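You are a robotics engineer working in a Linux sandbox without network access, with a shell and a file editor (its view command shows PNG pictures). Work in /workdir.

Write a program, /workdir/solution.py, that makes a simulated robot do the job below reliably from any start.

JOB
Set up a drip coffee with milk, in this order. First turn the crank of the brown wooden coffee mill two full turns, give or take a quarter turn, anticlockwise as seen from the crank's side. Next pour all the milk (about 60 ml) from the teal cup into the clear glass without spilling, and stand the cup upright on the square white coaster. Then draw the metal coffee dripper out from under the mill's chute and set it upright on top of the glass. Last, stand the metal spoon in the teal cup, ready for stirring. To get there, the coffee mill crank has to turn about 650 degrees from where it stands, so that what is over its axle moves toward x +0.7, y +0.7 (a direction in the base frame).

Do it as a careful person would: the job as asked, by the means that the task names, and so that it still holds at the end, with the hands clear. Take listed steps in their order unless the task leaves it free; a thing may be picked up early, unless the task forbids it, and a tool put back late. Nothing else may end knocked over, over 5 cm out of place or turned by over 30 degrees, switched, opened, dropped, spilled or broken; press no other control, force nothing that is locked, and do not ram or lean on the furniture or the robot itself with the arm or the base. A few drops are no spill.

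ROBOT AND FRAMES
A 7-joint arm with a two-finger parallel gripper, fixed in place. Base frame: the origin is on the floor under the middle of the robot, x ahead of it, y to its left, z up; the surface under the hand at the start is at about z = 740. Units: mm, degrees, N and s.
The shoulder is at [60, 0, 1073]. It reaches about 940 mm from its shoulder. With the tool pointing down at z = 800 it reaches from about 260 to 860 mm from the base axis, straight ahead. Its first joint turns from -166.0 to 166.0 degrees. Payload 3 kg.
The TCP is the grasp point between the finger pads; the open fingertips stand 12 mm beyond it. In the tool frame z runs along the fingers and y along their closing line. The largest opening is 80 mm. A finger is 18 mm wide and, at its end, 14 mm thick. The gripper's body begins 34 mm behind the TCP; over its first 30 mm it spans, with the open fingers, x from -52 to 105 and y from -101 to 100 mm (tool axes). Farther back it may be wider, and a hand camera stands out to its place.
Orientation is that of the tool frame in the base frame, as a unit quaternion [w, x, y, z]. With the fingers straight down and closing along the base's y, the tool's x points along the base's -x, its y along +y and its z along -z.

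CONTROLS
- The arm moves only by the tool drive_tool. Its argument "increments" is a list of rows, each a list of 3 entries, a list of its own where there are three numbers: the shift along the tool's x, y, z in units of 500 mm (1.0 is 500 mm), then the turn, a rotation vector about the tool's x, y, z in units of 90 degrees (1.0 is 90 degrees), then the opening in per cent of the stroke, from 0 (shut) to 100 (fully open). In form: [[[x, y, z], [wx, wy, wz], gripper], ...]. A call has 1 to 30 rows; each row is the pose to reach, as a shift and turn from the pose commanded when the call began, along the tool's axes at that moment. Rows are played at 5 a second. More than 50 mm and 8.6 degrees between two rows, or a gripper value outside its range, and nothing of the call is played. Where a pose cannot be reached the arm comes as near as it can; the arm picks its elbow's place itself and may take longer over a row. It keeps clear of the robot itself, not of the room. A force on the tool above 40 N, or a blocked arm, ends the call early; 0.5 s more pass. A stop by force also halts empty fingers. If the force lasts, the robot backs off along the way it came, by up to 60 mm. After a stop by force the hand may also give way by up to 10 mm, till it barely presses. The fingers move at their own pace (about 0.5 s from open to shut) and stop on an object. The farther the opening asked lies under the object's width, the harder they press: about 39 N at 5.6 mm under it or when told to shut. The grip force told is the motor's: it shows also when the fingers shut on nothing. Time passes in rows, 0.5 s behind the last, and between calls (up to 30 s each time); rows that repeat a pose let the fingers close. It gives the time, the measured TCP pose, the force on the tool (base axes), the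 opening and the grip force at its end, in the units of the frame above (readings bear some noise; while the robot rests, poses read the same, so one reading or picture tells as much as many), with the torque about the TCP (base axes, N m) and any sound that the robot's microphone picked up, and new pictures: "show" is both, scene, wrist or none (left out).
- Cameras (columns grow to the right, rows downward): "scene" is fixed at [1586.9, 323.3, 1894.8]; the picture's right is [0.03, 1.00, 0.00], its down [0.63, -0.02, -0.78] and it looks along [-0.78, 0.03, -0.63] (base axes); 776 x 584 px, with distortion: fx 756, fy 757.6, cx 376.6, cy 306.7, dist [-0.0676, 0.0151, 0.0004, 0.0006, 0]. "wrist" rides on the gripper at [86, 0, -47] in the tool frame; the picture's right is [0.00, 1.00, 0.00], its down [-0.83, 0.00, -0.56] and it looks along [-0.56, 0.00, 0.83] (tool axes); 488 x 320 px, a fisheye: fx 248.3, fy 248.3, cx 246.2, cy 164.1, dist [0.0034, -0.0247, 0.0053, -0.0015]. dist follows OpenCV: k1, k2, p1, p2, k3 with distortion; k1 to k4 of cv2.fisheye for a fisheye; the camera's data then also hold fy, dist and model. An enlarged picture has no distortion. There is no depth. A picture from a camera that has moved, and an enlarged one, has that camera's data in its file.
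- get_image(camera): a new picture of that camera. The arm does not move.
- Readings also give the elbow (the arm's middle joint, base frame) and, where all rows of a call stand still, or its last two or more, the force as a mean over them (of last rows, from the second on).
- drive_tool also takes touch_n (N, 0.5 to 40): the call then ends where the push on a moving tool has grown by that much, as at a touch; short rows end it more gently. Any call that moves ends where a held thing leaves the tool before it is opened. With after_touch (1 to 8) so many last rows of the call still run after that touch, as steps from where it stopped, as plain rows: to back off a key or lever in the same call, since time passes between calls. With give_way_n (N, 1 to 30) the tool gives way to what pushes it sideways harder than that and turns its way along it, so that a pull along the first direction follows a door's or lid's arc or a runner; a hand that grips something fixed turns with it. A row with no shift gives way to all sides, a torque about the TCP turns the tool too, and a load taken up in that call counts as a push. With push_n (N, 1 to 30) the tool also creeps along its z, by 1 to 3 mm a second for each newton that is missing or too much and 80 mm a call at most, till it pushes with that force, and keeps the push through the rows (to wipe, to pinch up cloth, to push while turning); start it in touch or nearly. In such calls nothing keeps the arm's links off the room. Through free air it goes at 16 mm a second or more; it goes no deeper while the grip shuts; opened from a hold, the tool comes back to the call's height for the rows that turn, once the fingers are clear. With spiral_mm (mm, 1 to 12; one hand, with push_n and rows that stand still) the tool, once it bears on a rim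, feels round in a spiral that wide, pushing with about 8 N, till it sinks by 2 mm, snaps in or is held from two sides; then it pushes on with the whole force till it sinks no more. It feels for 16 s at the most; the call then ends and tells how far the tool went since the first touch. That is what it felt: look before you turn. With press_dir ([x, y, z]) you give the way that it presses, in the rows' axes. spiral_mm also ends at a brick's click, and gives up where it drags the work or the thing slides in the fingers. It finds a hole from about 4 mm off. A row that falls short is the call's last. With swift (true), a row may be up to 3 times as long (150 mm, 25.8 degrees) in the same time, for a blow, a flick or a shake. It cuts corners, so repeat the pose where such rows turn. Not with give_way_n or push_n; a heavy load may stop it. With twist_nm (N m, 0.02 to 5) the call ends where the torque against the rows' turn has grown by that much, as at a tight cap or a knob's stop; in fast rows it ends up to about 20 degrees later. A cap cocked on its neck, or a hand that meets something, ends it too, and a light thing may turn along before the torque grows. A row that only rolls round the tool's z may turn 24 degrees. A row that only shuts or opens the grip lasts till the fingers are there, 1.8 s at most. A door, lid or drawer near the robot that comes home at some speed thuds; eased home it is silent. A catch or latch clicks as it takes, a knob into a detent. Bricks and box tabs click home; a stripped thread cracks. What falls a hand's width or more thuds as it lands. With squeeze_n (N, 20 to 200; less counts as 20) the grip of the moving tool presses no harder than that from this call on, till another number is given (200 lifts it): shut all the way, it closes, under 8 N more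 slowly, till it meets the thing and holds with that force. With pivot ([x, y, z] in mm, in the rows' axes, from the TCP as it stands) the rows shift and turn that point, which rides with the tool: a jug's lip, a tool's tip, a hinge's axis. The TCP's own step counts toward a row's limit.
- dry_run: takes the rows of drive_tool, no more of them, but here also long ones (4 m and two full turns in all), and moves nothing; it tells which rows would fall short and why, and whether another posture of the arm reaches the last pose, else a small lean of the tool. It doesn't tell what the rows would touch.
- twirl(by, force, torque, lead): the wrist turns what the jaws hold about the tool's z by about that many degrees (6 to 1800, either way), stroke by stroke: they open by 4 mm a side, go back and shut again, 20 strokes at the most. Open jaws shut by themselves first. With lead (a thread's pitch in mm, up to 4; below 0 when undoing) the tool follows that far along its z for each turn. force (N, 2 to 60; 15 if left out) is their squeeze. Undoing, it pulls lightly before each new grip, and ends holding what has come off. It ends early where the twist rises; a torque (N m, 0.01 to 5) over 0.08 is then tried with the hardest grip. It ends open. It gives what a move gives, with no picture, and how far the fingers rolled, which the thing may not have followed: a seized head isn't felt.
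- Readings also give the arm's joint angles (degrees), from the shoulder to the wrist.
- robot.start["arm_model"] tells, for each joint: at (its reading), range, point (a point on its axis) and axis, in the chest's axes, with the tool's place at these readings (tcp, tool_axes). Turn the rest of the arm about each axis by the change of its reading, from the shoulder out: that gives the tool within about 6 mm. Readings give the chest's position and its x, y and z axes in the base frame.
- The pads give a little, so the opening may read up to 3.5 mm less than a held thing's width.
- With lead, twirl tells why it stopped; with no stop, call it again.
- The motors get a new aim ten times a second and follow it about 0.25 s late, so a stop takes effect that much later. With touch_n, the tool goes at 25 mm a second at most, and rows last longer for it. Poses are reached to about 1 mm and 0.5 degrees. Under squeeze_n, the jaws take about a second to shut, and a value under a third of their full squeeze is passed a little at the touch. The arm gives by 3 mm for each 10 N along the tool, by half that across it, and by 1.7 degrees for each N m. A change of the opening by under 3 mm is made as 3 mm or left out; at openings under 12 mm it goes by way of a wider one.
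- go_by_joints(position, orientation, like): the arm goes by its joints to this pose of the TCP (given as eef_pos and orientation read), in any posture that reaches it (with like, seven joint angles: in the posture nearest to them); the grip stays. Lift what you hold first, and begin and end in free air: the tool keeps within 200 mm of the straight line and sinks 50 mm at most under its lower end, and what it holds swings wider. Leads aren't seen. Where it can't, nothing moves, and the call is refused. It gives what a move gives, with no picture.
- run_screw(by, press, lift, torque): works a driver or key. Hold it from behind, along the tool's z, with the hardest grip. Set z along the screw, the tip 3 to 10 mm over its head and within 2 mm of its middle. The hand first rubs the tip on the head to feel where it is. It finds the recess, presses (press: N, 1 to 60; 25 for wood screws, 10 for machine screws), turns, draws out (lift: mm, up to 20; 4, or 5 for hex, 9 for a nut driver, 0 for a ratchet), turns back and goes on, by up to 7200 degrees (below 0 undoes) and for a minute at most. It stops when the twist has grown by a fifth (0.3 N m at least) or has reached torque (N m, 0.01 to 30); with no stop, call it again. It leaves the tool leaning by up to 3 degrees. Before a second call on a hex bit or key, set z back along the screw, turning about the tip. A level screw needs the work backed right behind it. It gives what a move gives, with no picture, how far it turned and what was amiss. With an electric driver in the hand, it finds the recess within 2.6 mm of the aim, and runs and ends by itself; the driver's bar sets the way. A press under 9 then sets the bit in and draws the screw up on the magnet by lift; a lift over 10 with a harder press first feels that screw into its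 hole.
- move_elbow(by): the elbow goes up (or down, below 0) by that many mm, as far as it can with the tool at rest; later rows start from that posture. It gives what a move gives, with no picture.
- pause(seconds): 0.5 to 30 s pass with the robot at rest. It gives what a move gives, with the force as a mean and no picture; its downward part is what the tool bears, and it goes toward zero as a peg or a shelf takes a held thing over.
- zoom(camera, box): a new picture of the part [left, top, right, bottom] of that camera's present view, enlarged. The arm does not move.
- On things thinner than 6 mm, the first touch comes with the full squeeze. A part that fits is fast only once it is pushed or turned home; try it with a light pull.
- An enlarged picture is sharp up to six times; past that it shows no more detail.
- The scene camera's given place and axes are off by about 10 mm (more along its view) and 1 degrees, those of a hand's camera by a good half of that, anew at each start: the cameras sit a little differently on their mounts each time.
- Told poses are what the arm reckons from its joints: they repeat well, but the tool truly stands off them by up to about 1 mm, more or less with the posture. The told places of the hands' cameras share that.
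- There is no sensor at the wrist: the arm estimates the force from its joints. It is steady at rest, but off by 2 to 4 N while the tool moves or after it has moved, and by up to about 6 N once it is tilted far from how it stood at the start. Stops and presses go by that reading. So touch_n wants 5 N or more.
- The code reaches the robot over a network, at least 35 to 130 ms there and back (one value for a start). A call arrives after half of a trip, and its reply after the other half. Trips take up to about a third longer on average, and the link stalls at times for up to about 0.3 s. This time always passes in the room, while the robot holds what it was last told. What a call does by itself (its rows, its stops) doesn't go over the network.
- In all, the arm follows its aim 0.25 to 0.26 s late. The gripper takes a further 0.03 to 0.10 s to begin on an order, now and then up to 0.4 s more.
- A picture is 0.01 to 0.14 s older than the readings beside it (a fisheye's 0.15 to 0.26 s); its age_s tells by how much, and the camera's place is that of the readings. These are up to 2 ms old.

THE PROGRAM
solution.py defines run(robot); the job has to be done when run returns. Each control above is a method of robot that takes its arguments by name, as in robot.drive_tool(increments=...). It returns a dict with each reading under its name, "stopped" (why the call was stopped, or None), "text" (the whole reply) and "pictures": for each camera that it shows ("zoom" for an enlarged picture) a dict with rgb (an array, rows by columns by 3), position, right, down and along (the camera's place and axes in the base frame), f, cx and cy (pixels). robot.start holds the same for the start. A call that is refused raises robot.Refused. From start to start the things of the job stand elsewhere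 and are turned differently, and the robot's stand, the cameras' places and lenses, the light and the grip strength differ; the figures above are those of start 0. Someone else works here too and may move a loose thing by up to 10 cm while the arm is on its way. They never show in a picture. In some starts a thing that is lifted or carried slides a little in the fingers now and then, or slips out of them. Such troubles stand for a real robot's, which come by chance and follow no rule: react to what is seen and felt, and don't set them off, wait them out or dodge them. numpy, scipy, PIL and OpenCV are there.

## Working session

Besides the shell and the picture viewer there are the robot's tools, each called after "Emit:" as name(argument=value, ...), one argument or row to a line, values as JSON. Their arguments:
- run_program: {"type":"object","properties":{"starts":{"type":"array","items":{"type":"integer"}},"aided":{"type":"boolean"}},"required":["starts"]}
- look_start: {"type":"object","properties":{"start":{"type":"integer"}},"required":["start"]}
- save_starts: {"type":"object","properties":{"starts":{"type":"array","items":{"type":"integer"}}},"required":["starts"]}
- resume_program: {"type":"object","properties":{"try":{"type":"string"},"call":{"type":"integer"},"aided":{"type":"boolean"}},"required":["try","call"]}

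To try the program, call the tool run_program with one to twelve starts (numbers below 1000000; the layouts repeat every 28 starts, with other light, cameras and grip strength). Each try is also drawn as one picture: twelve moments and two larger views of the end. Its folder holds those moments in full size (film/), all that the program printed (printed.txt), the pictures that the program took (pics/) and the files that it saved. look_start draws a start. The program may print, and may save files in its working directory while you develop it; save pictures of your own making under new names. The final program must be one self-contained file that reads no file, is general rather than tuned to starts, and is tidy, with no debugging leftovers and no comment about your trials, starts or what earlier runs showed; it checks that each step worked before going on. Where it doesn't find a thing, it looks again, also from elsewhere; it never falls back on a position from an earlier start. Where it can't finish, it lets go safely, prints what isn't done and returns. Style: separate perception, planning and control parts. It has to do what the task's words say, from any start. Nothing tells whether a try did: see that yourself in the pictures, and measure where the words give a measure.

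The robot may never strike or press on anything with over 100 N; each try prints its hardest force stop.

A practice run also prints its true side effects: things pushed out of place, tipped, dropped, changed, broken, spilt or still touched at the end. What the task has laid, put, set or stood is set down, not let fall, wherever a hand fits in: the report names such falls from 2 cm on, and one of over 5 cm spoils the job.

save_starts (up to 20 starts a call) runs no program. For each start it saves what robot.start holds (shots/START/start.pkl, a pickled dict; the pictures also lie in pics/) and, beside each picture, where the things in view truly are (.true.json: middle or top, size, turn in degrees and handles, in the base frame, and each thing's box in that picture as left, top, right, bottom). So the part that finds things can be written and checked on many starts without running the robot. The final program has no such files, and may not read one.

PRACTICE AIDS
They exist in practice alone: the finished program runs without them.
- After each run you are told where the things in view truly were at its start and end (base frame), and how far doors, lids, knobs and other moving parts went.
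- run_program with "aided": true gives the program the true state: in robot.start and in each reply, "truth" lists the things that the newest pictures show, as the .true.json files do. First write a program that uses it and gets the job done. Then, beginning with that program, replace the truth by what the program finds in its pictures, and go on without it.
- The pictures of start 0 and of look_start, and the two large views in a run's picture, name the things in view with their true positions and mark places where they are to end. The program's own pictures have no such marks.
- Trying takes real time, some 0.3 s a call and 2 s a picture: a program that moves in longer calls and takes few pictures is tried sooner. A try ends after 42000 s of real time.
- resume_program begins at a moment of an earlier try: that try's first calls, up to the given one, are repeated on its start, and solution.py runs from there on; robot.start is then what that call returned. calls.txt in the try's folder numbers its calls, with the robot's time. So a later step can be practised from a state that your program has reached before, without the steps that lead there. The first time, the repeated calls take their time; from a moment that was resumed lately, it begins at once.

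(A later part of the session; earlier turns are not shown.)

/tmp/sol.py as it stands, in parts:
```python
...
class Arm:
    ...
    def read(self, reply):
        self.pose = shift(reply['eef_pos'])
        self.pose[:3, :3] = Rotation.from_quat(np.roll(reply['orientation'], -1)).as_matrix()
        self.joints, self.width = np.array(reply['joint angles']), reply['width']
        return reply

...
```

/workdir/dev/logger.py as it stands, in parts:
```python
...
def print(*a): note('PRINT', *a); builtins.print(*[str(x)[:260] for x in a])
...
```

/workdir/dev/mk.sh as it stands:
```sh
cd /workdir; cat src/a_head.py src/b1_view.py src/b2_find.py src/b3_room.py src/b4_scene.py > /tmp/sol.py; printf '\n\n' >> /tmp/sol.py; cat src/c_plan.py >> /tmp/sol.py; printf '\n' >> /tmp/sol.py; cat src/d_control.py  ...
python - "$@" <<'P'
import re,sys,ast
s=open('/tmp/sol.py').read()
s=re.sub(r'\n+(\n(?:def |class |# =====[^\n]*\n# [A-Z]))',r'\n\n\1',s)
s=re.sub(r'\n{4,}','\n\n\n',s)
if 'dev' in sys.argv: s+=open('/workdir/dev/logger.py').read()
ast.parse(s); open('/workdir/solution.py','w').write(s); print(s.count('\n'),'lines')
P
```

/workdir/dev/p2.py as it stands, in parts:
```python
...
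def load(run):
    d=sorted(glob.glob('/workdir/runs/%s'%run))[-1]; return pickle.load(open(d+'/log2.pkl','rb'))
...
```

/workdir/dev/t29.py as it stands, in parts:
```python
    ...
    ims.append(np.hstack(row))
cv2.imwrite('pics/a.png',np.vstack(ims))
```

Emit:
run_program(
  starts=[114,115,118,120,121,123,125,126],
)

```text
start 114: the program ran to its end; ended at 604 s after 348 calls; force stops 0; side effects: none; picture: runs/025_start114/film.png
truly, at the start (base frame, mm): coffee mill crank middle [311.0, 595.0, 897.0], turned to 70.0 degrees (shut 0.0, open 360.0); tooth mug middle [679.0, 251.0, 790.0], turned 137.0 degrees; glass middle [552.0, 428.0, 788.0], turned 32.0 degrees; blank coaster middle [737.0, 391.0, 742.0], turned -39.0 degrees; coffee dripper middle [339.0, 495.0, 782.0], turned -45.0 degrees; spoon middle [481.0, 212.0, 745.0], turned -45.0 degrees; coffee mill hopper middle [350.0, 506.0, 930.0], turned to 0.0 degrees (shut 0.0, open 5.0); coffee mill middle [352.0, 507.0, 822.0], turned -45.0 degrees
truly, at the end (base frame, mm): coffee mill crank middle [299.0, 586.0, 919.0], turned to 751.2 degrees (shut 0.0, open 360.0); tooth mug middle [737.0, 395.0, 794.0], turned -177.0 degrees; glass middle [552.0, 428.0, 788.0], turned 32.0 degrees; blank coaster middle [737.0, 391.0, 742.0], turned -39.0 degrees; coffee dripper middle [553.0, 428.0, 865.0], turned -73.0 degrees; spoon middle [731.0, 411.0, 816.0], turned -73.0 degrees; coffee mill hopper middle [349.0, 508.0, 930.0], turned to 0.0 degrees (shut 0.0, open 5.0); lime press lever middle [797.0, 628.0, 1127.0], turned to -0.0 degrees (shut 0.0, open 63.0); lime press ram middle [785.0, 615.0, 974.0], slid to -0.0 (shut 0.0, open 49.0); coffee mill middle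 [351.0, 510.0, 822.0], turned -46.0 degrees
truly, parts that move: coffee mill crank turns from 0 (shut) to 360 (open) degrees: 70 at the start, 69.5 to 751.2 on the way, 751.2 at the end; coffee mill hopper turns from 0 (shut) to 5 (open) degrees: 0 at the start, 0 to 0 on the way, 0 at the end; knitting machine needle five slides from 0 (shut) to 24 (open) mm: -0 at the start, -0 to -0 on the way, -0 at the end; knitting machine needle four slides from 0 (shut) to 24 (open) mm: -0 at the start, -0 to -0 on the way, -0 at the end; knitting machine needle six slides from 0 (shut) to 24 (open) mm: -0 at the start, -0 to -0 on the way, -0 at the end; knitting machine needle seven slides from 0 (shut) to 24 (open) mm: -0 at the start, -0 to -0 on the way, -0 at the end; knitting machine crank turns from 0 (shut) to 360 (open) degrees: 0 at the start, 0 to 0 on the way, 0 at the end; sugar pot lid turns from 0 (shut) to 100 (open) degrees: -0 at the start, -0 to -0 on the way, -0 at the end
The drip coffee is set up

start 115: the program ran to its end; ended at 570 s after 344 calls; force stops 0; side effects: none; picture: runs/025_start115/film.png
truly, at the start (base frame, mm): coffee mill crank middle [346.0, 489.0, 897.0], turned to 70.0 degrees (shut 0.0, open 360.0); tooth mug middle [682.0, 151.0, 790.0], turned -104.0 degrees; glass middle [591.0, 259.0, 788.0], turned 106.0 degrees; blank coaster middle [704.0, 310.0, 742.0], turned 71.0 degrees; coffee dripper middle [375.0, 389.0, 782.0], turned -45.0 degrees; spoon middle [516.0, 106.0, 745.0], turned -45.0 degrees; knitting machine needle four middle [202.0, 589.0, 915.0], slid to -0.0 (shut 0.0, open 24.0); knitting machine needle five middle [220.0, 592.0, 915.0], slid to -0.0 (shut 0.0, open 24.0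); knitting machine needle three middle [185.0, 590.0, 915.0], slid to -0.0 (shut 0.0, open 24.0); knitting machine needle six middle [235.0, 601.0, 915.0], slid to -0.0 (shut 0.0, open 24.0); coffee mill hopper middle [385.0, 400.0, 930.0], turned to 0.0 degrees (shut 0.0, open 5.0); knitting machine needle two middle [168.0, 596.0, 915.0], slid to -0.0 (shut 0.0, open 24.0); knitting machine needle seven middle [248.0, 613.0, 915.0], slid to -0.0 (shut 0.0, open 24.0); knitting machine crank middle [94.0, 546.0, 918.0], turned to 0.0 degrees (shut 0.0, open 360.0); knitting machine needle one middle [154.0, 607.0, 915.0], slid to -0.0 (shut 0.0, open 24.0); knitting machine needle eight middle [256.0, 629.0, 915.0], slid to -0.0 (shut 0.0, open 24.0)
truly, at the end (base frame, mm): coffee mill crank middle [336.0, 482.0, 917.0], turned to 756.2 degrees (shut 0.0, open 360.0); tooth mug middle [699.0, 314.0, 794.0], turned -76.0 degrees; glass middle [591.0, 259.0, 788.0], turned 106.0 degrees; blank coaster middle [704.0, 310.0, 742.0], turned 71.0 degrees; coffee dripper middle [591.0, 259.0, 865.0], turned -56.0 degrees; spoon middle [688.0, 327.0, 816.0], turned -51.0 degrees; coffee mill hopper middle [385.0, 402.0, 930.0], turned to 0.0 degrees (shut 0.0, open 5.0); lime press lever middle [833.0, 522.0, 1127.0], turned to -0.0 degrees (shut 0.0, open 63.0); lime press ram middle [820.0, 509.0, 974.0], slid to -0.0 (shut 0.0, open 49.0)
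truly, parts that move: coffee mill crank turns from 0 (shut) to 360 (open) degrees: 70 at the start, 70 to 756.2 on the way, 756.2 at the end; knitting machine needle four slides from 0 (shut) to 24 (open) mm: -0 at the start, -0 to -0 on the way, -0 at the end; knitting machine needle five slides from 0 (shut) to 24 (open) mm: -0 at the start, -0 to -0 on the way, -0 at the end; knitting machine needle three slides from 0 (shut) to 24 (open) mm: -0 at the start, -0 to -0 on the way, -0 at the end; knitting machine needle six slides from 0 (shut) to 24 (open) mm: -0 at the start, -0 to -0 on the way, -0 at the end; coffee mill hopper turns from 0 (shut) to 5 (open) degrees: 0 at the start, 0 to 0 on the way, 0 at the end; knitting machine needle two slides from 0 (shut) to 24 (open) mm: -0 at the start, -0 to -0 on the way, -0 at the end; knitting machine needle seven slides from 0 (shut) to 24 (open) mm: -0 at the start, -0 to -0 on the way, -0 at the end
The drip coffee is set up

start 118: the program ran to its end; ended at 572 s after 348 calls; force stops 0; side effects: none; picture: runs/025_start118/film.png
truly, at the start (base frame, mm): coffee mill crank middle [240.0, 595.0, 897.0], turned to 70.0 degrees (shut 0.0, open 360.0); tooth mug middle [520.0, 217.0, 790.0], turned -31.0 degrees; glass middle [473.0, 363.0, 788.0], turned 5.0 degrees; blank coaster middle [566.0, 502.0, 742.0], turned -143.0 degrees; coffee dripper middle [269.0, 495.0, 782.0], turned -45.0 degrees; spoon middle [410.0, 212.0, 745.0], turned -45.0 degrees; coffee mill hopper middle [279.0, 506.0, 930.0], turned to 0.0 degrees (shut 0.0, open 5.0); coffee mill middle [281.0, 507.0, 822.0], turned -45.0 degrees; sunday lid middle [406.0, 524.0, 764.0], turned to -0.0 degrees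 (shut 0.0, open 95.0); saturday lid middle [430.0, 548.0, 764.0], turned to -0.0 degrees (shut 0.0, open 95.0); sugar pot lid middle [309.0, 638.0, 807.0], turned to -0.0 degrees (shut 0.0, open 100.0); friday lid middle [454.0, 572.0, 764.0], turned to -0.0 degrees (shut 0.0, open 95.0); knitting machine needle six middle [129.0, 707.0, 915.0], slid to -0.0 (shut 0.0, open 24.0); knitting machine needle five middle [113.0, 699.0, 915.0], slid to -0.0 (shut 0.0, open 24.0); knitting machine needle seven middle [141.0, 720.0, 915.0], slid to -0.0 (shut 0.0, open 24.0); thursday lid middle [478.0, 596.0, 764.0], turned to -0.0 degrees (shut 0.0, open 95.0)
truly, at the end (base frame, mm): coffee mill crank middle [228.0, 586.0, 918.0], turned to 754.3 degrees (shut 0.0, open 360.0); tooth mug middle [569.0, 501.0, 794.0], turned 24.0 degrees; glass middle [473.0, 363.0, 788.0], turned 5.0 degrees; blank coaster middle [566.0, 502.0, 742.0], turned -143.0 degrees; coffee dripper middle [472.0, 362.0, 865.0], turned -68.0 degrees; spoon middle [586.0, 498.0, 816.0], turned 172.0 degrees; lime press lever middle [726.0, 628.0, 1127.0], turned to -0.0 degrees (shut 0.0, open 63.0); coffee mill hopper middle [278.0, 508.0, 930.0], turned to 0.0 degrees (shut 0.0, open 5.0); lime press ram middle [714.0, 615.0, 974.0], slid to -0.0 (shut 0.0, open 49.0); coffee mill middle [280.0, 509.0, 822.0], turned -46.0 degrees
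truly, parts that move: coffee mill crank turns from 0 (shut) to 360 (open) degrees: 70 at the start, 70 to 754.3 on the way, 754.3 at the end; coffee mill hopper turns from 0 (shut) to 5 (open) degrees: 0 at the start, 0 to 0 on the way, 0 at the end; sunday lid turns from 0 (shut) to 95 (open) degrees: -0 at the start, -0 to -0 on the way, -0 at the end; saturday lid turns from 0 (shut) to 95 (open) degrees: -0 at the start, -0 to -0 on the way, -0 at the end; sugar pot lid turns from 0 (shut) to 100 (open) degrees: -0 at the start, -0 to -0 on the way, -0 at the end; friday lid turns from 0 (shut) to 95 (open) degrees: -0 at the start, -0 to -0 on the way, -0 at the end; knitting machine needle six slides from 0 (shut) to 24 (open) mm: -0 at the start, -0 to -0 on the way, -0 at the end; knitting machine needle five slides from 0 (shut) to 24 (open) mm: -0 at the start, -0 to -0 on the way, -0 at the end
The drip coffee is set up

start 120: the program ran to its end; ended at 559 s after 344 calls; force stops 0; side effects: none; picture: runs/025_start120/film.png
truly, at the start (base frame, mm): coffee mill crank middle [311.0, 524.0, 897.0], turned to 70.0 degrees (shut 0.0, open 360.0); tooth mug middle [561.0, 184.0, 790.0], turned -11.0 degrees; glass middle [570.0, 350.0, 788.0], turned 150.0 degrees; blank coaster middle [702.0, 229.0, 742.0], turned 134.0 degrees; coffee dripper middle [339.0, 424.0, 782.0], turned -45.0 degrees; spoon middle [481.0, 142.0, 745.0], turned -45.0 degrees; knitting machine crank middle [58.0, 582.0, 918.0], turned to 0.0 degrees (shut 0.0, open 360.0); knitting machine needle three middle [149.0, 625.0, 915.0], slid to -0.0 (shut 0.0, open 24.0); knitting machine needle two middle [133.0, 632.0, 915.0], slid to -0.0 (shut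 0.0, open 24.0); knitting machine needle four middle [167.0, 624.0, 915.0], slid to -0.0 (shut 0.0, open 24.0); knitting machine needle one middle [119.0, 642.0, 915.0], slid to -0.0 (shut 0.0, open 24.0); knitting machine needle five middle [184.0, 628.0, 915.0], slid to -0.0 (shut 0.0, open 24.0); knitting machine needle twenty-two middle [108.0, 656.0, 915.0], slid to -0.0 (shut 0.0, open 24.0); knitting machine needle six middle [200.0, 636.0, 915.0], slid to -0.0 (shut 0.0, open 24.0); coffee mill hopper middle [350.0, 435.0, 930.0], turned to 0.0 degrees (shut 0.0, open 5.0); knitting machine needle twenty-one middle [102.0, 673.0, 915.0], slid to -0.0 (shut 0.0, open 24.0)
truly, at the end (base frame, mm): coffee mill crank middle [298.0, 515.0, 919.0], turned to 751.9 degrees (shut 0.0, open 360.0); tooth mug middle [710.0, 232.0, 794.0], turned -28.0 degrees; glass middle [570.0, 350.0, 788.0], turned 150.0 degrees; blank coaster middle [702.0, 229.0, 742.0], turned 134.0 degrees; coffee dripper middle [572.0, 349.0, 865.0], turned -74.0 degrees; spoon middle [715.0, 248.0, 816.0], turned -111.0 degrees; lime press lever middle [797.0, 557.0, 1127.0], turned to -0.0 degrees (shut 0.0, open 63.0); coffee mill hopper middle [348.0, 438.0, 930.0], turned to 0.0 degrees (shut 0.0, open 5.0); lime press ram middle [785.0, 545.0, 974.0], slid to -0.0 (shut 0.0, open 49.0); lime press middle [778.0, 538.0, 883.0], turned 135.0 degrees; coffee mill middle [350.0, 439.0, 822.0], turned -46.0 degrees
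truly, parts that move: coffee mill crank turns from 0 (shut) to 360 (open) degrees: 70 at the start, 70 to 751.9 on the way, 751.9 at the end; knitting machine crank turns from 0 (shut) to 360 (open) degrees: 0 at the start, 0 to 0 on the way, 0 at the end; knitting machine needle three slides from 0 (shut) to 24 (open) mm: -0 at the start, -0 to -0 on the way, -0 at the end; knitting machine needle two slides from 0 (shut) to 24 (open) mm: -0 at the start, -0 to -0 on the way, -0 at the end; knitting machine needle four slides from 0 (shut) to 24 (open) mm: -0 at the start, -0 to -0 on the way, -0 at the end; knitting machine needle one slides from 0 (shut) to 24 (open) mm: -0 at the start, -0 to -0 on the way, -0 at the end; knitting machine needle five slides from 0 (shut) to 24 (open) mm: -0 at the start, -0 to -0 on the way, -0 at the end; knitting machine needle twenty-two slides from 0 (shut) to 24 (open) mm: -0 at the start, -0 to -0 on the way, -0 at the end
The drip coffee is set up

start 121: the program ran to its end; ended at 578 s after 344 calls; force stops 0; side effects: none; picture: runs/025_start121/film.png
truly, at the start (base frame, mm): coffee mill crank middle [204.0, 630.0, 897.0], turned to 70.0 degrees (shut 0.0, open 360.0); tooth mug middle [487.0, 346.0, 790.0], turned -171.0 degrees; glass middle [528.0, 492.0, 788.0], turned -154.0 degrees; blank coaster middle [651.0, 434.0, 742.0], turned -145.0 degrees; coffee dripper middle [233.0, 530.0, 782.0], turned -45.0 degrees; spoon middle [375.0, 248.0, 745.0], turned -45.0 degrees; coffee mill hopper middle [244.0, 541.0, 930.0], turned to 0.0 degrees (shut 0.0, open 5.0); coffee mill middle [246.0, 543.0, 822.0], turned -45.0 degrees; sunday lid middle [371.0, 560.0, 764.0], turned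 to -0.0 degrees (shut 0.0, open 95.0); saturday lid middle [395.0, 584.0, 764.0], turned to -0.0 degrees (shut 0.0, open 95.0); vitamin tablet middle [373.0, 557.0, 746.0], turned -135.0 degrees; sugar pot lid middle [274.0, 673.0, 807.0], turned to -0.0 degrees (shut 0.0, open 100.0); vitamin tablet middle [397.0, 581.0, 746.0], turned -135.0 degrees; friday lid middle [419.0, 608.0, 764.0], turned to -0.0 degrees (shut 0.0, open 95.0)
truly, at the end (base frame, mm): coffee mill crank middle [193.0, 621.0, 918.0], turned to 753.7 degrees (shut 0.0, open 360.0); tooth mug middle [650.0, 435.0, 794.0], turned -135.0 degrees; glass middle [528.0, 492.0, 788.0], turned -154.0 degrees; blank coaster middle [651.0, 434.0, 742.0], turned -145.0 degrees; coffee dripper middle [529.0, 491.0, 865.0], turned -83.0 degrees; spoon middle [636.0, 446.0, 816.0], turned -38.0 degrees; lime press lever middle [691.0, 663.0, 1127.0], turned to -0.0 degrees (shut 0.0, open 63.0); lime press ram middle [679.0, 651.0, 974.0], slid to -0.0 (shut 0.0, open 49.0); coffee mill hopper middle [243.0, 543.0, 930.0], turned to 0.0 degrees (shut 0.0, open 5.0); lime press middle [671.0, 644.0, 883.0], turned 135.0 degrees
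truly, parts that move: coffee mill crank turns from 0 (shut) to 360 (open) degrees: 70 at the start, 70 to 753.7 on the way, 753.7 at the end; coffee mill hopper turns from 0 (shut) to 5 (open) degrees: 0 at the start, 0 to 0 on the way, 0 at the end; sunday lid turns from 0 (shut) to 95 (open) degrees: -0 at the start, -0 to -0 on the way, -0 at the end; saturday lid turns from 0 (shut) to 95 (open) degrees: -0 at the start, -0 to -0 on the way, -0 at the end; sugar pot lid turns from 0 (shut) to 100 (open) degrees: -0 at the start, -0 to -0 on the way, -0 at the end; friday lid turns from 0 (shut) to 95 (open) degrees: -0 at the start, -0 to -0 on the way, -0 at the end; knitting machine needle five slides from 0 (shut) to 24 (open) mm: -0 at the start, -0 to -0 on the way, -0 at the end; knitting machine needle six slides from 0 (shut) to 24 (open) mm: -0 at the start, -0 to -0 on the way, -0 at the end
The drip coffee is set up

start 123: the program ran to its end; ended at 564 s after 344 calls; force stops 0; side effects: none; picture: runs/025_start123/film.png
truly, at the start (base frame, mm): coffee mill crank middle [275.0, 560.0, 897.0], turned to 70.0 degrees (shut 0.0, open 360.0); tooth mug middle [619.0, 194.0, 790.0], turned 69.0 degrees; glass middle [558.0, 425.0, 788.0], turned -35.0 degrees; blank coaster middle [677.0, 350.0, 742.0], turned 170.0 degrees; coffee dripper middle [304.0, 460.0, 782.0], turned -45.0 degrees; spoon middle [445.0, 177.0, 745.0], turned -45.0 degrees; knitting machine crank middle [23.0, 617.0, 918.0], turned to 0.0 degrees (shut 0.0, open 360.0); coffee mill hopper middle [314.0, 470.0, 930.0], turned to 0.0 degrees (shut 0.0, open 5.0); knitting machine needle three middle [114.0, 661.0, 915.0], slid to -0.0 (shut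 0.0, open 24.0); knitting machine needle four middle [131.0, 659.0, 915.0], slid to -0.0 (shut 0.0, open 24.0); knitting machine needle two middle [97.0, 667.0, 915.0], slid to -0.0 (shut 0.0, open 24.0); knitting machine needle five middle [149.0, 663.0, 915.0], slid to -0.0 (shut 0.0, open 24.0); knitting machine needle one middle [83.0, 677.0, 915.0], slid to -0.0 (shut 0.0, open 24.0); knitting machine needle six middle [164.0, 672.0, 915.0], slid to -0.0 (shut 0.0, open 24.0); knitting machine needle twenty-two middle [73.0, 692.0, 915.0], slid to -0.0 (shut 0.0, open 24.0); knitting machine needle twenty-one middle [66.0, 708.0, 915.0], slid to -0.0 (shut 0.0, open 24.0)
truly, at the end (base frame, mm): coffee mill crank middle [266.0, 553.0, 917.0], turned to 755.4 degrees (shut 0.0, open 360.0); tooth mug middle [677.0, 350.0, 794.0], turned 93.0 degrees; glass middle [558.0, 425.0, 788.0], turned -35.0 degrees; blank coaster middle [677.0, 350.0, 742.0], turned 170.0 degrees; coffee dripper middle [559.0, 425.0, 865.0], turned -79.0 degrees; spoon middle [666.0, 363.0, 816.0], turned -48.0 degrees; lime press lever middle [762.0, 593.0, 1127.0], turned to -0.0 degrees (shut 0.0, open 63.0); lime press ram middle [749.0, 580.0, 974.0], slid to -0.0 (shut 0.0, open 49.0); coffee mill hopper middle [314.0, 474.0, 930.0], turned to 0.0 degrees (shut 0.0, open 5.0); lime press middle [742.0, 573.0, 883.0], turned 135.0 degrees; coffee mill middle [316.0, 475.0, 822.0], turned -47.0 degrees
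truly, parts that move: coffee mill crank turns from 0 (shut) to 360 (open) degrees: 70 at the start, 70 to 755.4 on the way, 755.4 at the end; knitting machine crank turns from 0 (shut) to 360 (open) degrees: 0 at the start, 0 to 0 on the way, 0 at the end; coffee mill hopper turns from 0 (shut) to 5 (open) degrees: 0 at the start, 0 to 0 on the way, 0 at the end; knitting machine needle three slides from 0 (shut) to 24 (open) mm: -0 at the start, -0 to -0 on the way, -0 at the end; knitting machine needle four slides from 0 (shut) to 24 (open) mm: -0 at the start, -0 to -0 on the way, -0 at the end; knitting machine needle two slides from 0 (shut) to 24 (open) mm: -0 at the start, -0 to -0 on the way, -0 at the end; knitting machine needle five slides from 0 (shut) to 24 (open) mm: -0 at the start, -0 to -0 on the way, -0 at the end; knitting machine needle one slides from 0 (shut) to 24 (open) mm: -0 at the start, -0 to -0 on the way, -0 at the end
The drip coffee is set up

start 125: the program ran to its end; ended at 563 s after 344 calls; force stops 0; side effects: none; picture: runs/025_start125/film.png
truly, at the start (base frame, mm): coffee mill crank middle [311.0, 524.0, 897.0], turned to 70.0 degrees (shut 0.0, open 360.0); tooth mug middle [588.0, 140.0, 790.0], turned -22.0 degrees; glass middle [550.0, 345.0, 788.0], turned -67.0 degrees; blank coaster middle [713.0, 297.0, 742.0], turned 19.0 degrees; coffee dripper middle [339.0, 424.0, 782.0], turned -45.0 degrees; spoon middle [481.0, 142.0, 745.0], turned -45.0 degrees; coffee mill hopper middle [350.0, 435.0, 930.0], turned to 0.0 degrees (shut 0.0, open 5.0)
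truly, at the end (base frame, mm): coffee mill crank middle [301.0, 517.0, 918.0], turned to 753.8 degrees (shut 0.0, open 360.0); tooth mug middle [711.0, 301.0, 794.0], turned -12.0 degrees; glass middle [550.0, 345.0, 788.0], turned -67.0 degrees; blank coaster middle [713.0, 297.0, 742.0], turned 19.0 degrees; coffee dripper middle [551.0, 346.0, 865.0], turned -74.0 degrees; spoon middle [700.0, 314.0, 816.0], turned -51.0 degrees; lime press lever middle [797.0, 557.0, 1127.0], turned to -0.0 degrees (shut 0.0, open 63.0); coffee mill hopper middle [350.0, 438.0, 930.0], turned to 0.0 degrees (shut 0.0, open 5.0); lime press ram middle [785.0, 545.0, 974.0], slid to -0.0 (shut 0.0, open 49.0); coffee mill middle [351.0, 440.0, 822.0], turned -46.0 degrees
truly, parts that move: coffee mill crank turns from 0 (shut) to 360 (open) degrees: 70 at the start, 68.8 to 753.8 on the way, 753.8 at the end; coffee mill hopper turns from 0 (shut) to 5 (open) degrees: 0 at the start, 0 to 0 on the way, 0 at the end; sugar pot lid turns from 0 (shut) to 100 (open) degrees: -0 at the start, -0 to -0 on the way, -0 at the end; sunday lid turns from 0 (shut) to 95 (open) degrees: -0 at the start, -0 to -0 on the way, -0 at the end; saturday lid turns from 0 (shut) to 95 (open) degrees: -0 at the start, -0 to -0 on the way, -0 at the end; knitting machine needle five slides from 0 (shut) to 24 (open) mm: -0 at the start, -0 to -0 on the way, -0 at the end; knitting machine needle six slides from 0 (shut) to 24 (open) mm: -0 at the start, -0 to -0 on the way, -0 at the end; knitting machine needle four slides from 0 (shut) to 24 (open) mm: -0 at the start, -0 to -0 on the way, -0 at the end
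The drip coffee is set up

start 126: the program ran to its end; ended at 572 s after 345 calls; force stops 0; side effects: none; picture: runs/025_start126/film.png
truly, at the start (base frame, mm): coffee mill crank middle [240.0, 524.0, 897.0], turned to 70.0 degrees (shut 0.0, open 360.0); tooth mug middle [595.0, 176.0, 790.0], turned 98.0 degrees; glass middle [507.0, 357.0, 788.0], turned -46.0 degrees; blank coaster middle [645.0, 314.0, 742.0], turned 64.0 degrees; coffee dripper middle [269.0, 424.0, 782.0], turned -45.0 degrees; spoon middle [410.0, 142.0, 745.0], turned -45.0 degrees; knitting machine crank middle [-13.0, 582.0, 918.0], turned to 0.0 degrees (shut 0.0, open 360.0); coffee mill hopper middle [279.0, 435.0, 930.0], turned to 0.0 degrees (shut 0.0, open 5.0); knitting machine needle four middle [96.0, 624.0, 915.0], slid to -0.0 (shut 0.0, open 24.0); knitting machine needle three middle [78.0, 625.0, 915.0], slid to -0.0 (shut 0.0, open 24.0); knitting machine needle five middle [113.0, 628.0, 915.0], slid to -0.0 (shut 0.0, open 24.0); knitting machine needle two middle [62.0, 631.0, 915.0], slid to -0.0 (shut 0.0, open 24.0); knitting machine needle six middle [129.0, 636.0, 915.0], slid to -0.0 (shut 0.0, open 24.0); knitting machine needle one middle [48.0, 642.0, 915.0], slid to -0.0 (shut 0.0, open 24.0); knitting machine needle seven middle [141.0, 649.0, 915.0], slid to -0.0 (shut 0.0, open 24.0); knitting machine needle twenty-two middle [37.0, 656.0, 915.0], slid to -0.0 (shut 0.0, open 24.0)
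truly, at the end (base frame, mm): coffee mill crank middle [230.0, 517.0, 917.0], turned to 755.6 degrees (shut 0.0, open 360.0); tooth mug middle [642.0, 317.0, 794.0], turned 98.0 degrees; glass middle [507.0, 357.0, 788.0], turned -46.0 degrees; blank coaster middle [645.0, 314.0, 742.0], turned 64.0 degrees; coffee dripper middle [508.0, 358.0, 865.0], turned -95.0 degrees; spoon middle [631.0, 330.0, 816.0], turned -50.0 degrees; lime press lever middle [727.0, 557.0, 1127.0], turned to -0.0 degrees (shut 0.0, open 63.0); lime press ram middle [714.0, 545.0, 974.0], slid to -0.0 (shut 0.0, open 49.0); coffee mill hopper middle [278.0, 438.0, 930.0], turned to 0.0 degrees (shut 0.0, open 5.0); lime press middle [707.0, 538.0, 883.0], turned 135.0 degrees
truly, parts that move: coffee mill crank turns from 0 (shut) to 360 (open) degrees: 70 at the start, 69.9 to 755.6 on the way, 755.6 at the end; knitting machine crank turns from 0 (shut) to 360 (open) degrees: 0 at the start, 0 to 0 on the way, 0 at the end; coffee mill hopper turns from 0 (shut) to 5 (open) degrees: 0 at the start, 0 to 0 on the way, 0 at the end; knitting machine needle four slides from 0 (shut) to 24 (open) mm: -0 at the start, -0 to -0 on the way, -0 at the end; knitting machine needle three slides from 0 (shut) to 24 (open) mm: -0 at the start, -0 to -0 on the way, -0 at the end; knitting machine needle five slides from 0 (shut) to 24 (open) mm: -0 at the start, -0 to -0 on the way, -0 at the end; knitting machine needle two slides from 0 (shut) to 24 (open) mm: -0 at the start, -0 to -0 on the way, -0 at the end; knitting machine needle six slides from 0 (shut) to 24 (open) mm: -0 at the start, -0 to -0 on the way, -0 at the end
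The drip coffee is set up
```

```bash
cd /workdir; ls runs/025_start120 runs/025_start120/film; ls runs/025_start120/pics | tail -30 | tr '\n' ' '; cmp <(sh dev/mk.sh >/dev/null; cat solution.py) solution.py && md5sum solution.py
```

```text
runs/025_start120:
calls.txt
film
film.png
pics
printed.txt
solution.py

runs/025_start120/film:
00_0s.png
01_34s.png
02_51s.png
03_105s.png
04_137s.png
05_171s.png
06_205s.png
07_258s.png
08_322s.png
09_398s.png
10_467s.png
11_559s.png
326_zoom.json 326_zoom.png 329_zoom.json 329_zoom.png 332_zoom.json 332_zoom.png 335_zoom.json 335_zoom.png 339_zoom.json 339_zoom.png 344_wrist.json 344_wrist.png 348_wrist.json 348_wrist.png 354_wrist.json 354_wrist.png 359_wrist.json 359_wrist.png 361_zoom.json 361_zoom.png 366_wrist.json 366_wrist.png 372_zoom.json 372_zoom.png 376_zoom.json 376_zoom.png 379_zoom.json 379_zoom.png 382_zoom.json 382_zoom.png b8f060556c059a9ab8ae40ee89c340c4  solution.py
```

View /workdir/runs/025_start120/film.png

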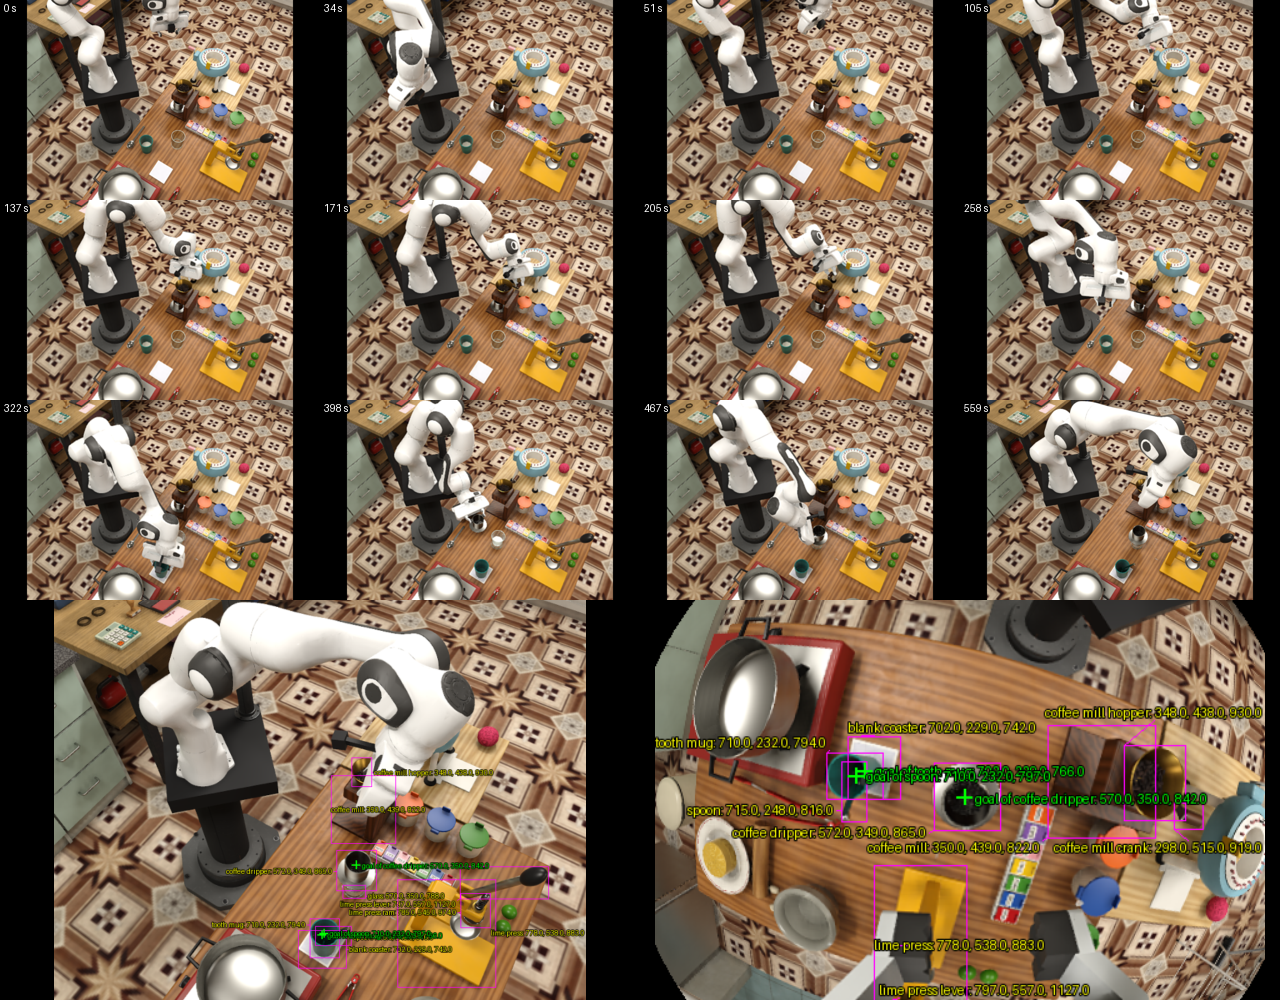

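```bash
cd /workdir; cat > dev/t56.py <<'E'
exec(open('dev/rp.py').read())
for run in sorted(glob.glob('runs/024_*')):
    L=load(run[5:]); out=[]; last=None; c0=np.array(L[-1]['truth']['blank coaster']['centre'][:2])
    for i,e in enumerate(L):
        if e['step']=='stand_spoon' and 'tooth mug' in e['fresh']:
            c=np.array(e['truth']['tooth mug']['centre'][:2])-c0
            if last is None or np.abs(c-last).max()>.5: out.append('%d%s:%s'%(i-len(L),'H' if e['held'] else '',c))
            last=c
    print(run,*out)
E
python dev/t56.py
cat > dev/t57.py <<'E'
# the look at the glass and at the cup after the pour, for unaided runs
import sys,glob,json,cv2,numpy as np,re
ims=[]
for run in sys.argv[1:]:
    best=None
    for f in sorted(glob.glob(run+'/pics/*_zoom.png')):
        im=cv2.imread(f); h=im.shape[0]; c=im[h//2-25:h//2+35,h//2-30:h//2+30].astype(float)
        # white disc in the middle after the pour
        k=int(f.split('/')[-1][:3]); s=(c.min(2)>170).mean()
        if 215<k<300 and (best is None or s>best[0]) and im[h//2-70:h//2+70,h//2-70:h//2+70].min(2).__gt__(170).mean()<.3: best=(s,f,im)
    im=cv2.resize(best[2],(330,330),interpolation=cv2.INTER_AREA); cv2.putText(im,run[-8:],(5,15),0,.5,(255,0,255),1); ims.append(im)
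while len(ims)%4: ims.append(ims[0]*0)
cv2.imwrite('pics/a.png',np.vstack([np.hstack(ims[i:i+4]) for i in range(0,len(ims),4)]))
E
python dev/t57.py runs/025_*
```

```text
runs/024_start12 -20:[ 0. -1.] -4:[-4.  1.]
runs/024_start15 -21:[ 2. -1.] -4:[ 6. -1.]
runs/024_start16 -21:[ 2. -1.] -4:[1. 4.]
runs/024_start18 -21:[ 0. -2.] -4:[1. 0.]
runs/024_start47 -14:[ 1. -1.] -4:[3. 3.]
runs/024_start52 -20:[-1.  0.] -4:[-1.  4.]
runs/024_start60 -14:[0. 0.] -5H:[ 0. -1.] -4:[1. 3.]
runs/024_start78 -21:[ 0. -1.] -4:[-3.  2.]
```

View /workdir/pics/a.png

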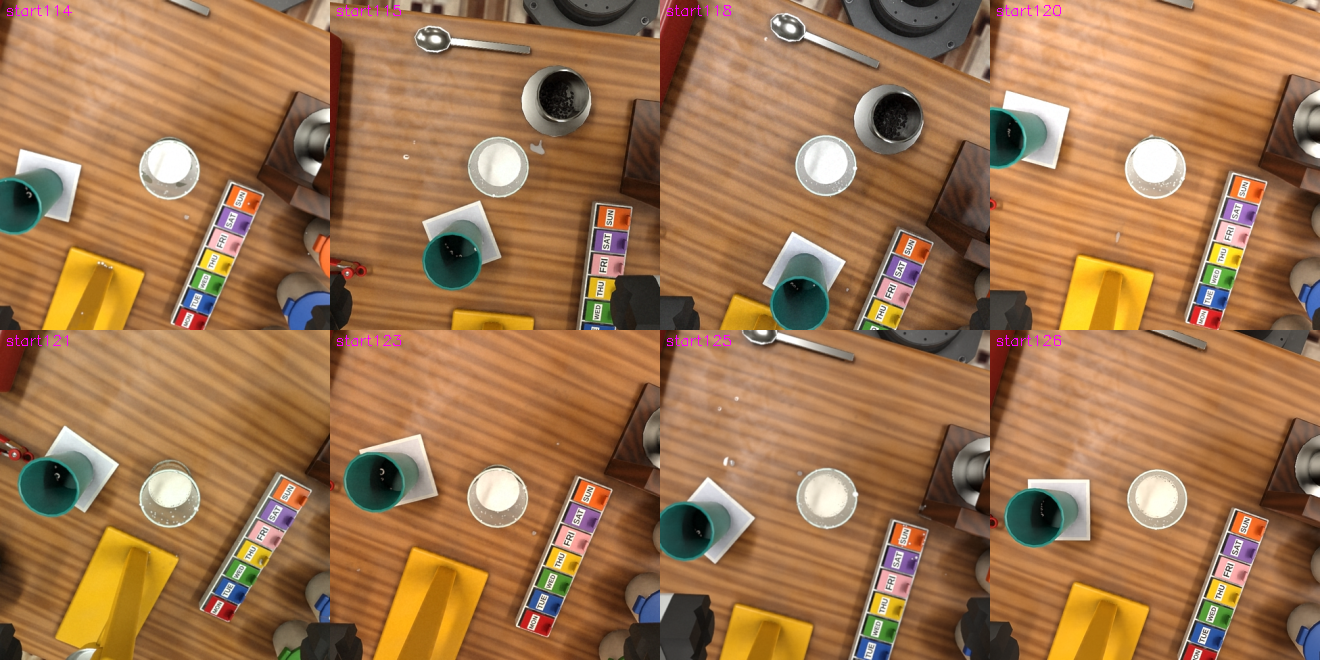

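```bash
cd /workdir; cat > dev/t58.py <<'E'
import sys,glob,cv2,numpy as np
ims=[]
for run,lo,hi in (('runs/025_start115',215,235),('runs/025_start125',215,235)):
    fs=[f for f in sorted(glob.glob(run+'/pics/*_zoom.png')) if lo<int(f.split('/')[-1][:3])<hi+10]; print(fs)
    for f in fs[-4:-1]: ims.append(cv2.imread(f))
cv2.imwrite('pics/a.png',np.vstack([np.hstack(ims[i:i+3]) for i in range(0,len(ims),3)]))
E
python dev/t58.py; grep -n "" runs/025_start115/calls.txt | sed -n 165,185p | cut -c1-200; grep -il "spil" runs/*/printed.txt | head
```

```text
['runs/025_start115/pics/222_zoom.png', 'runs/025_start115/pics/225_zoom.png', 'runs/025_start115/pics/228_zoom.png', 'runs/025_start115/pics/231_zoom.png', 'runs/025_start115/pics/235_zoom.png', 'runs/025_start115/pics/238_zoom.png', 'runs/025_start115/pics/241_zoom.png', 'runs/025_start115/pics/244_zoom.png']
['runs/025_start125/pics/222_zoom.png', 'runs/025_start125/pics/225_zoom.png', 'runs/025_start125/pics/228_zoom.png', 'runs/025_start125/pics/232_zoom.png', 'runs/025_start125/pics/235_zoom.png', 'runs/025_start125/pics/238_zoom.png', 'runs/025_start125/pics/241_zoom.png', 'runs/025_start125/pics/244_zoom.png']
165:165 294.6 s pause
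166:166 294.7 s get_image
167:167 295.8 s pause
168:168 295.9 s get_image
169:169 299.9 s drive_tool
170:170 303.9 s drive_tool
171:171 307.5 s pause
172:172 310.9 s drive_tool
173:173 311.8 s move_elbow
174:174 315.4 s drive_tool
175:175 316.5 s pause
176:176 316.6 s get_image
177:177 317.7 s pause
178:178 317.8 s zoom
179:179 320.1 s drive_tool
180:180 321.1 s pause
181:181 321.2 s get_image
182:182 322.3 s pause
183:183 322.4 s zoom
184:184 325.5 s drive_tool
185:185 326.4 s drive_tool
```

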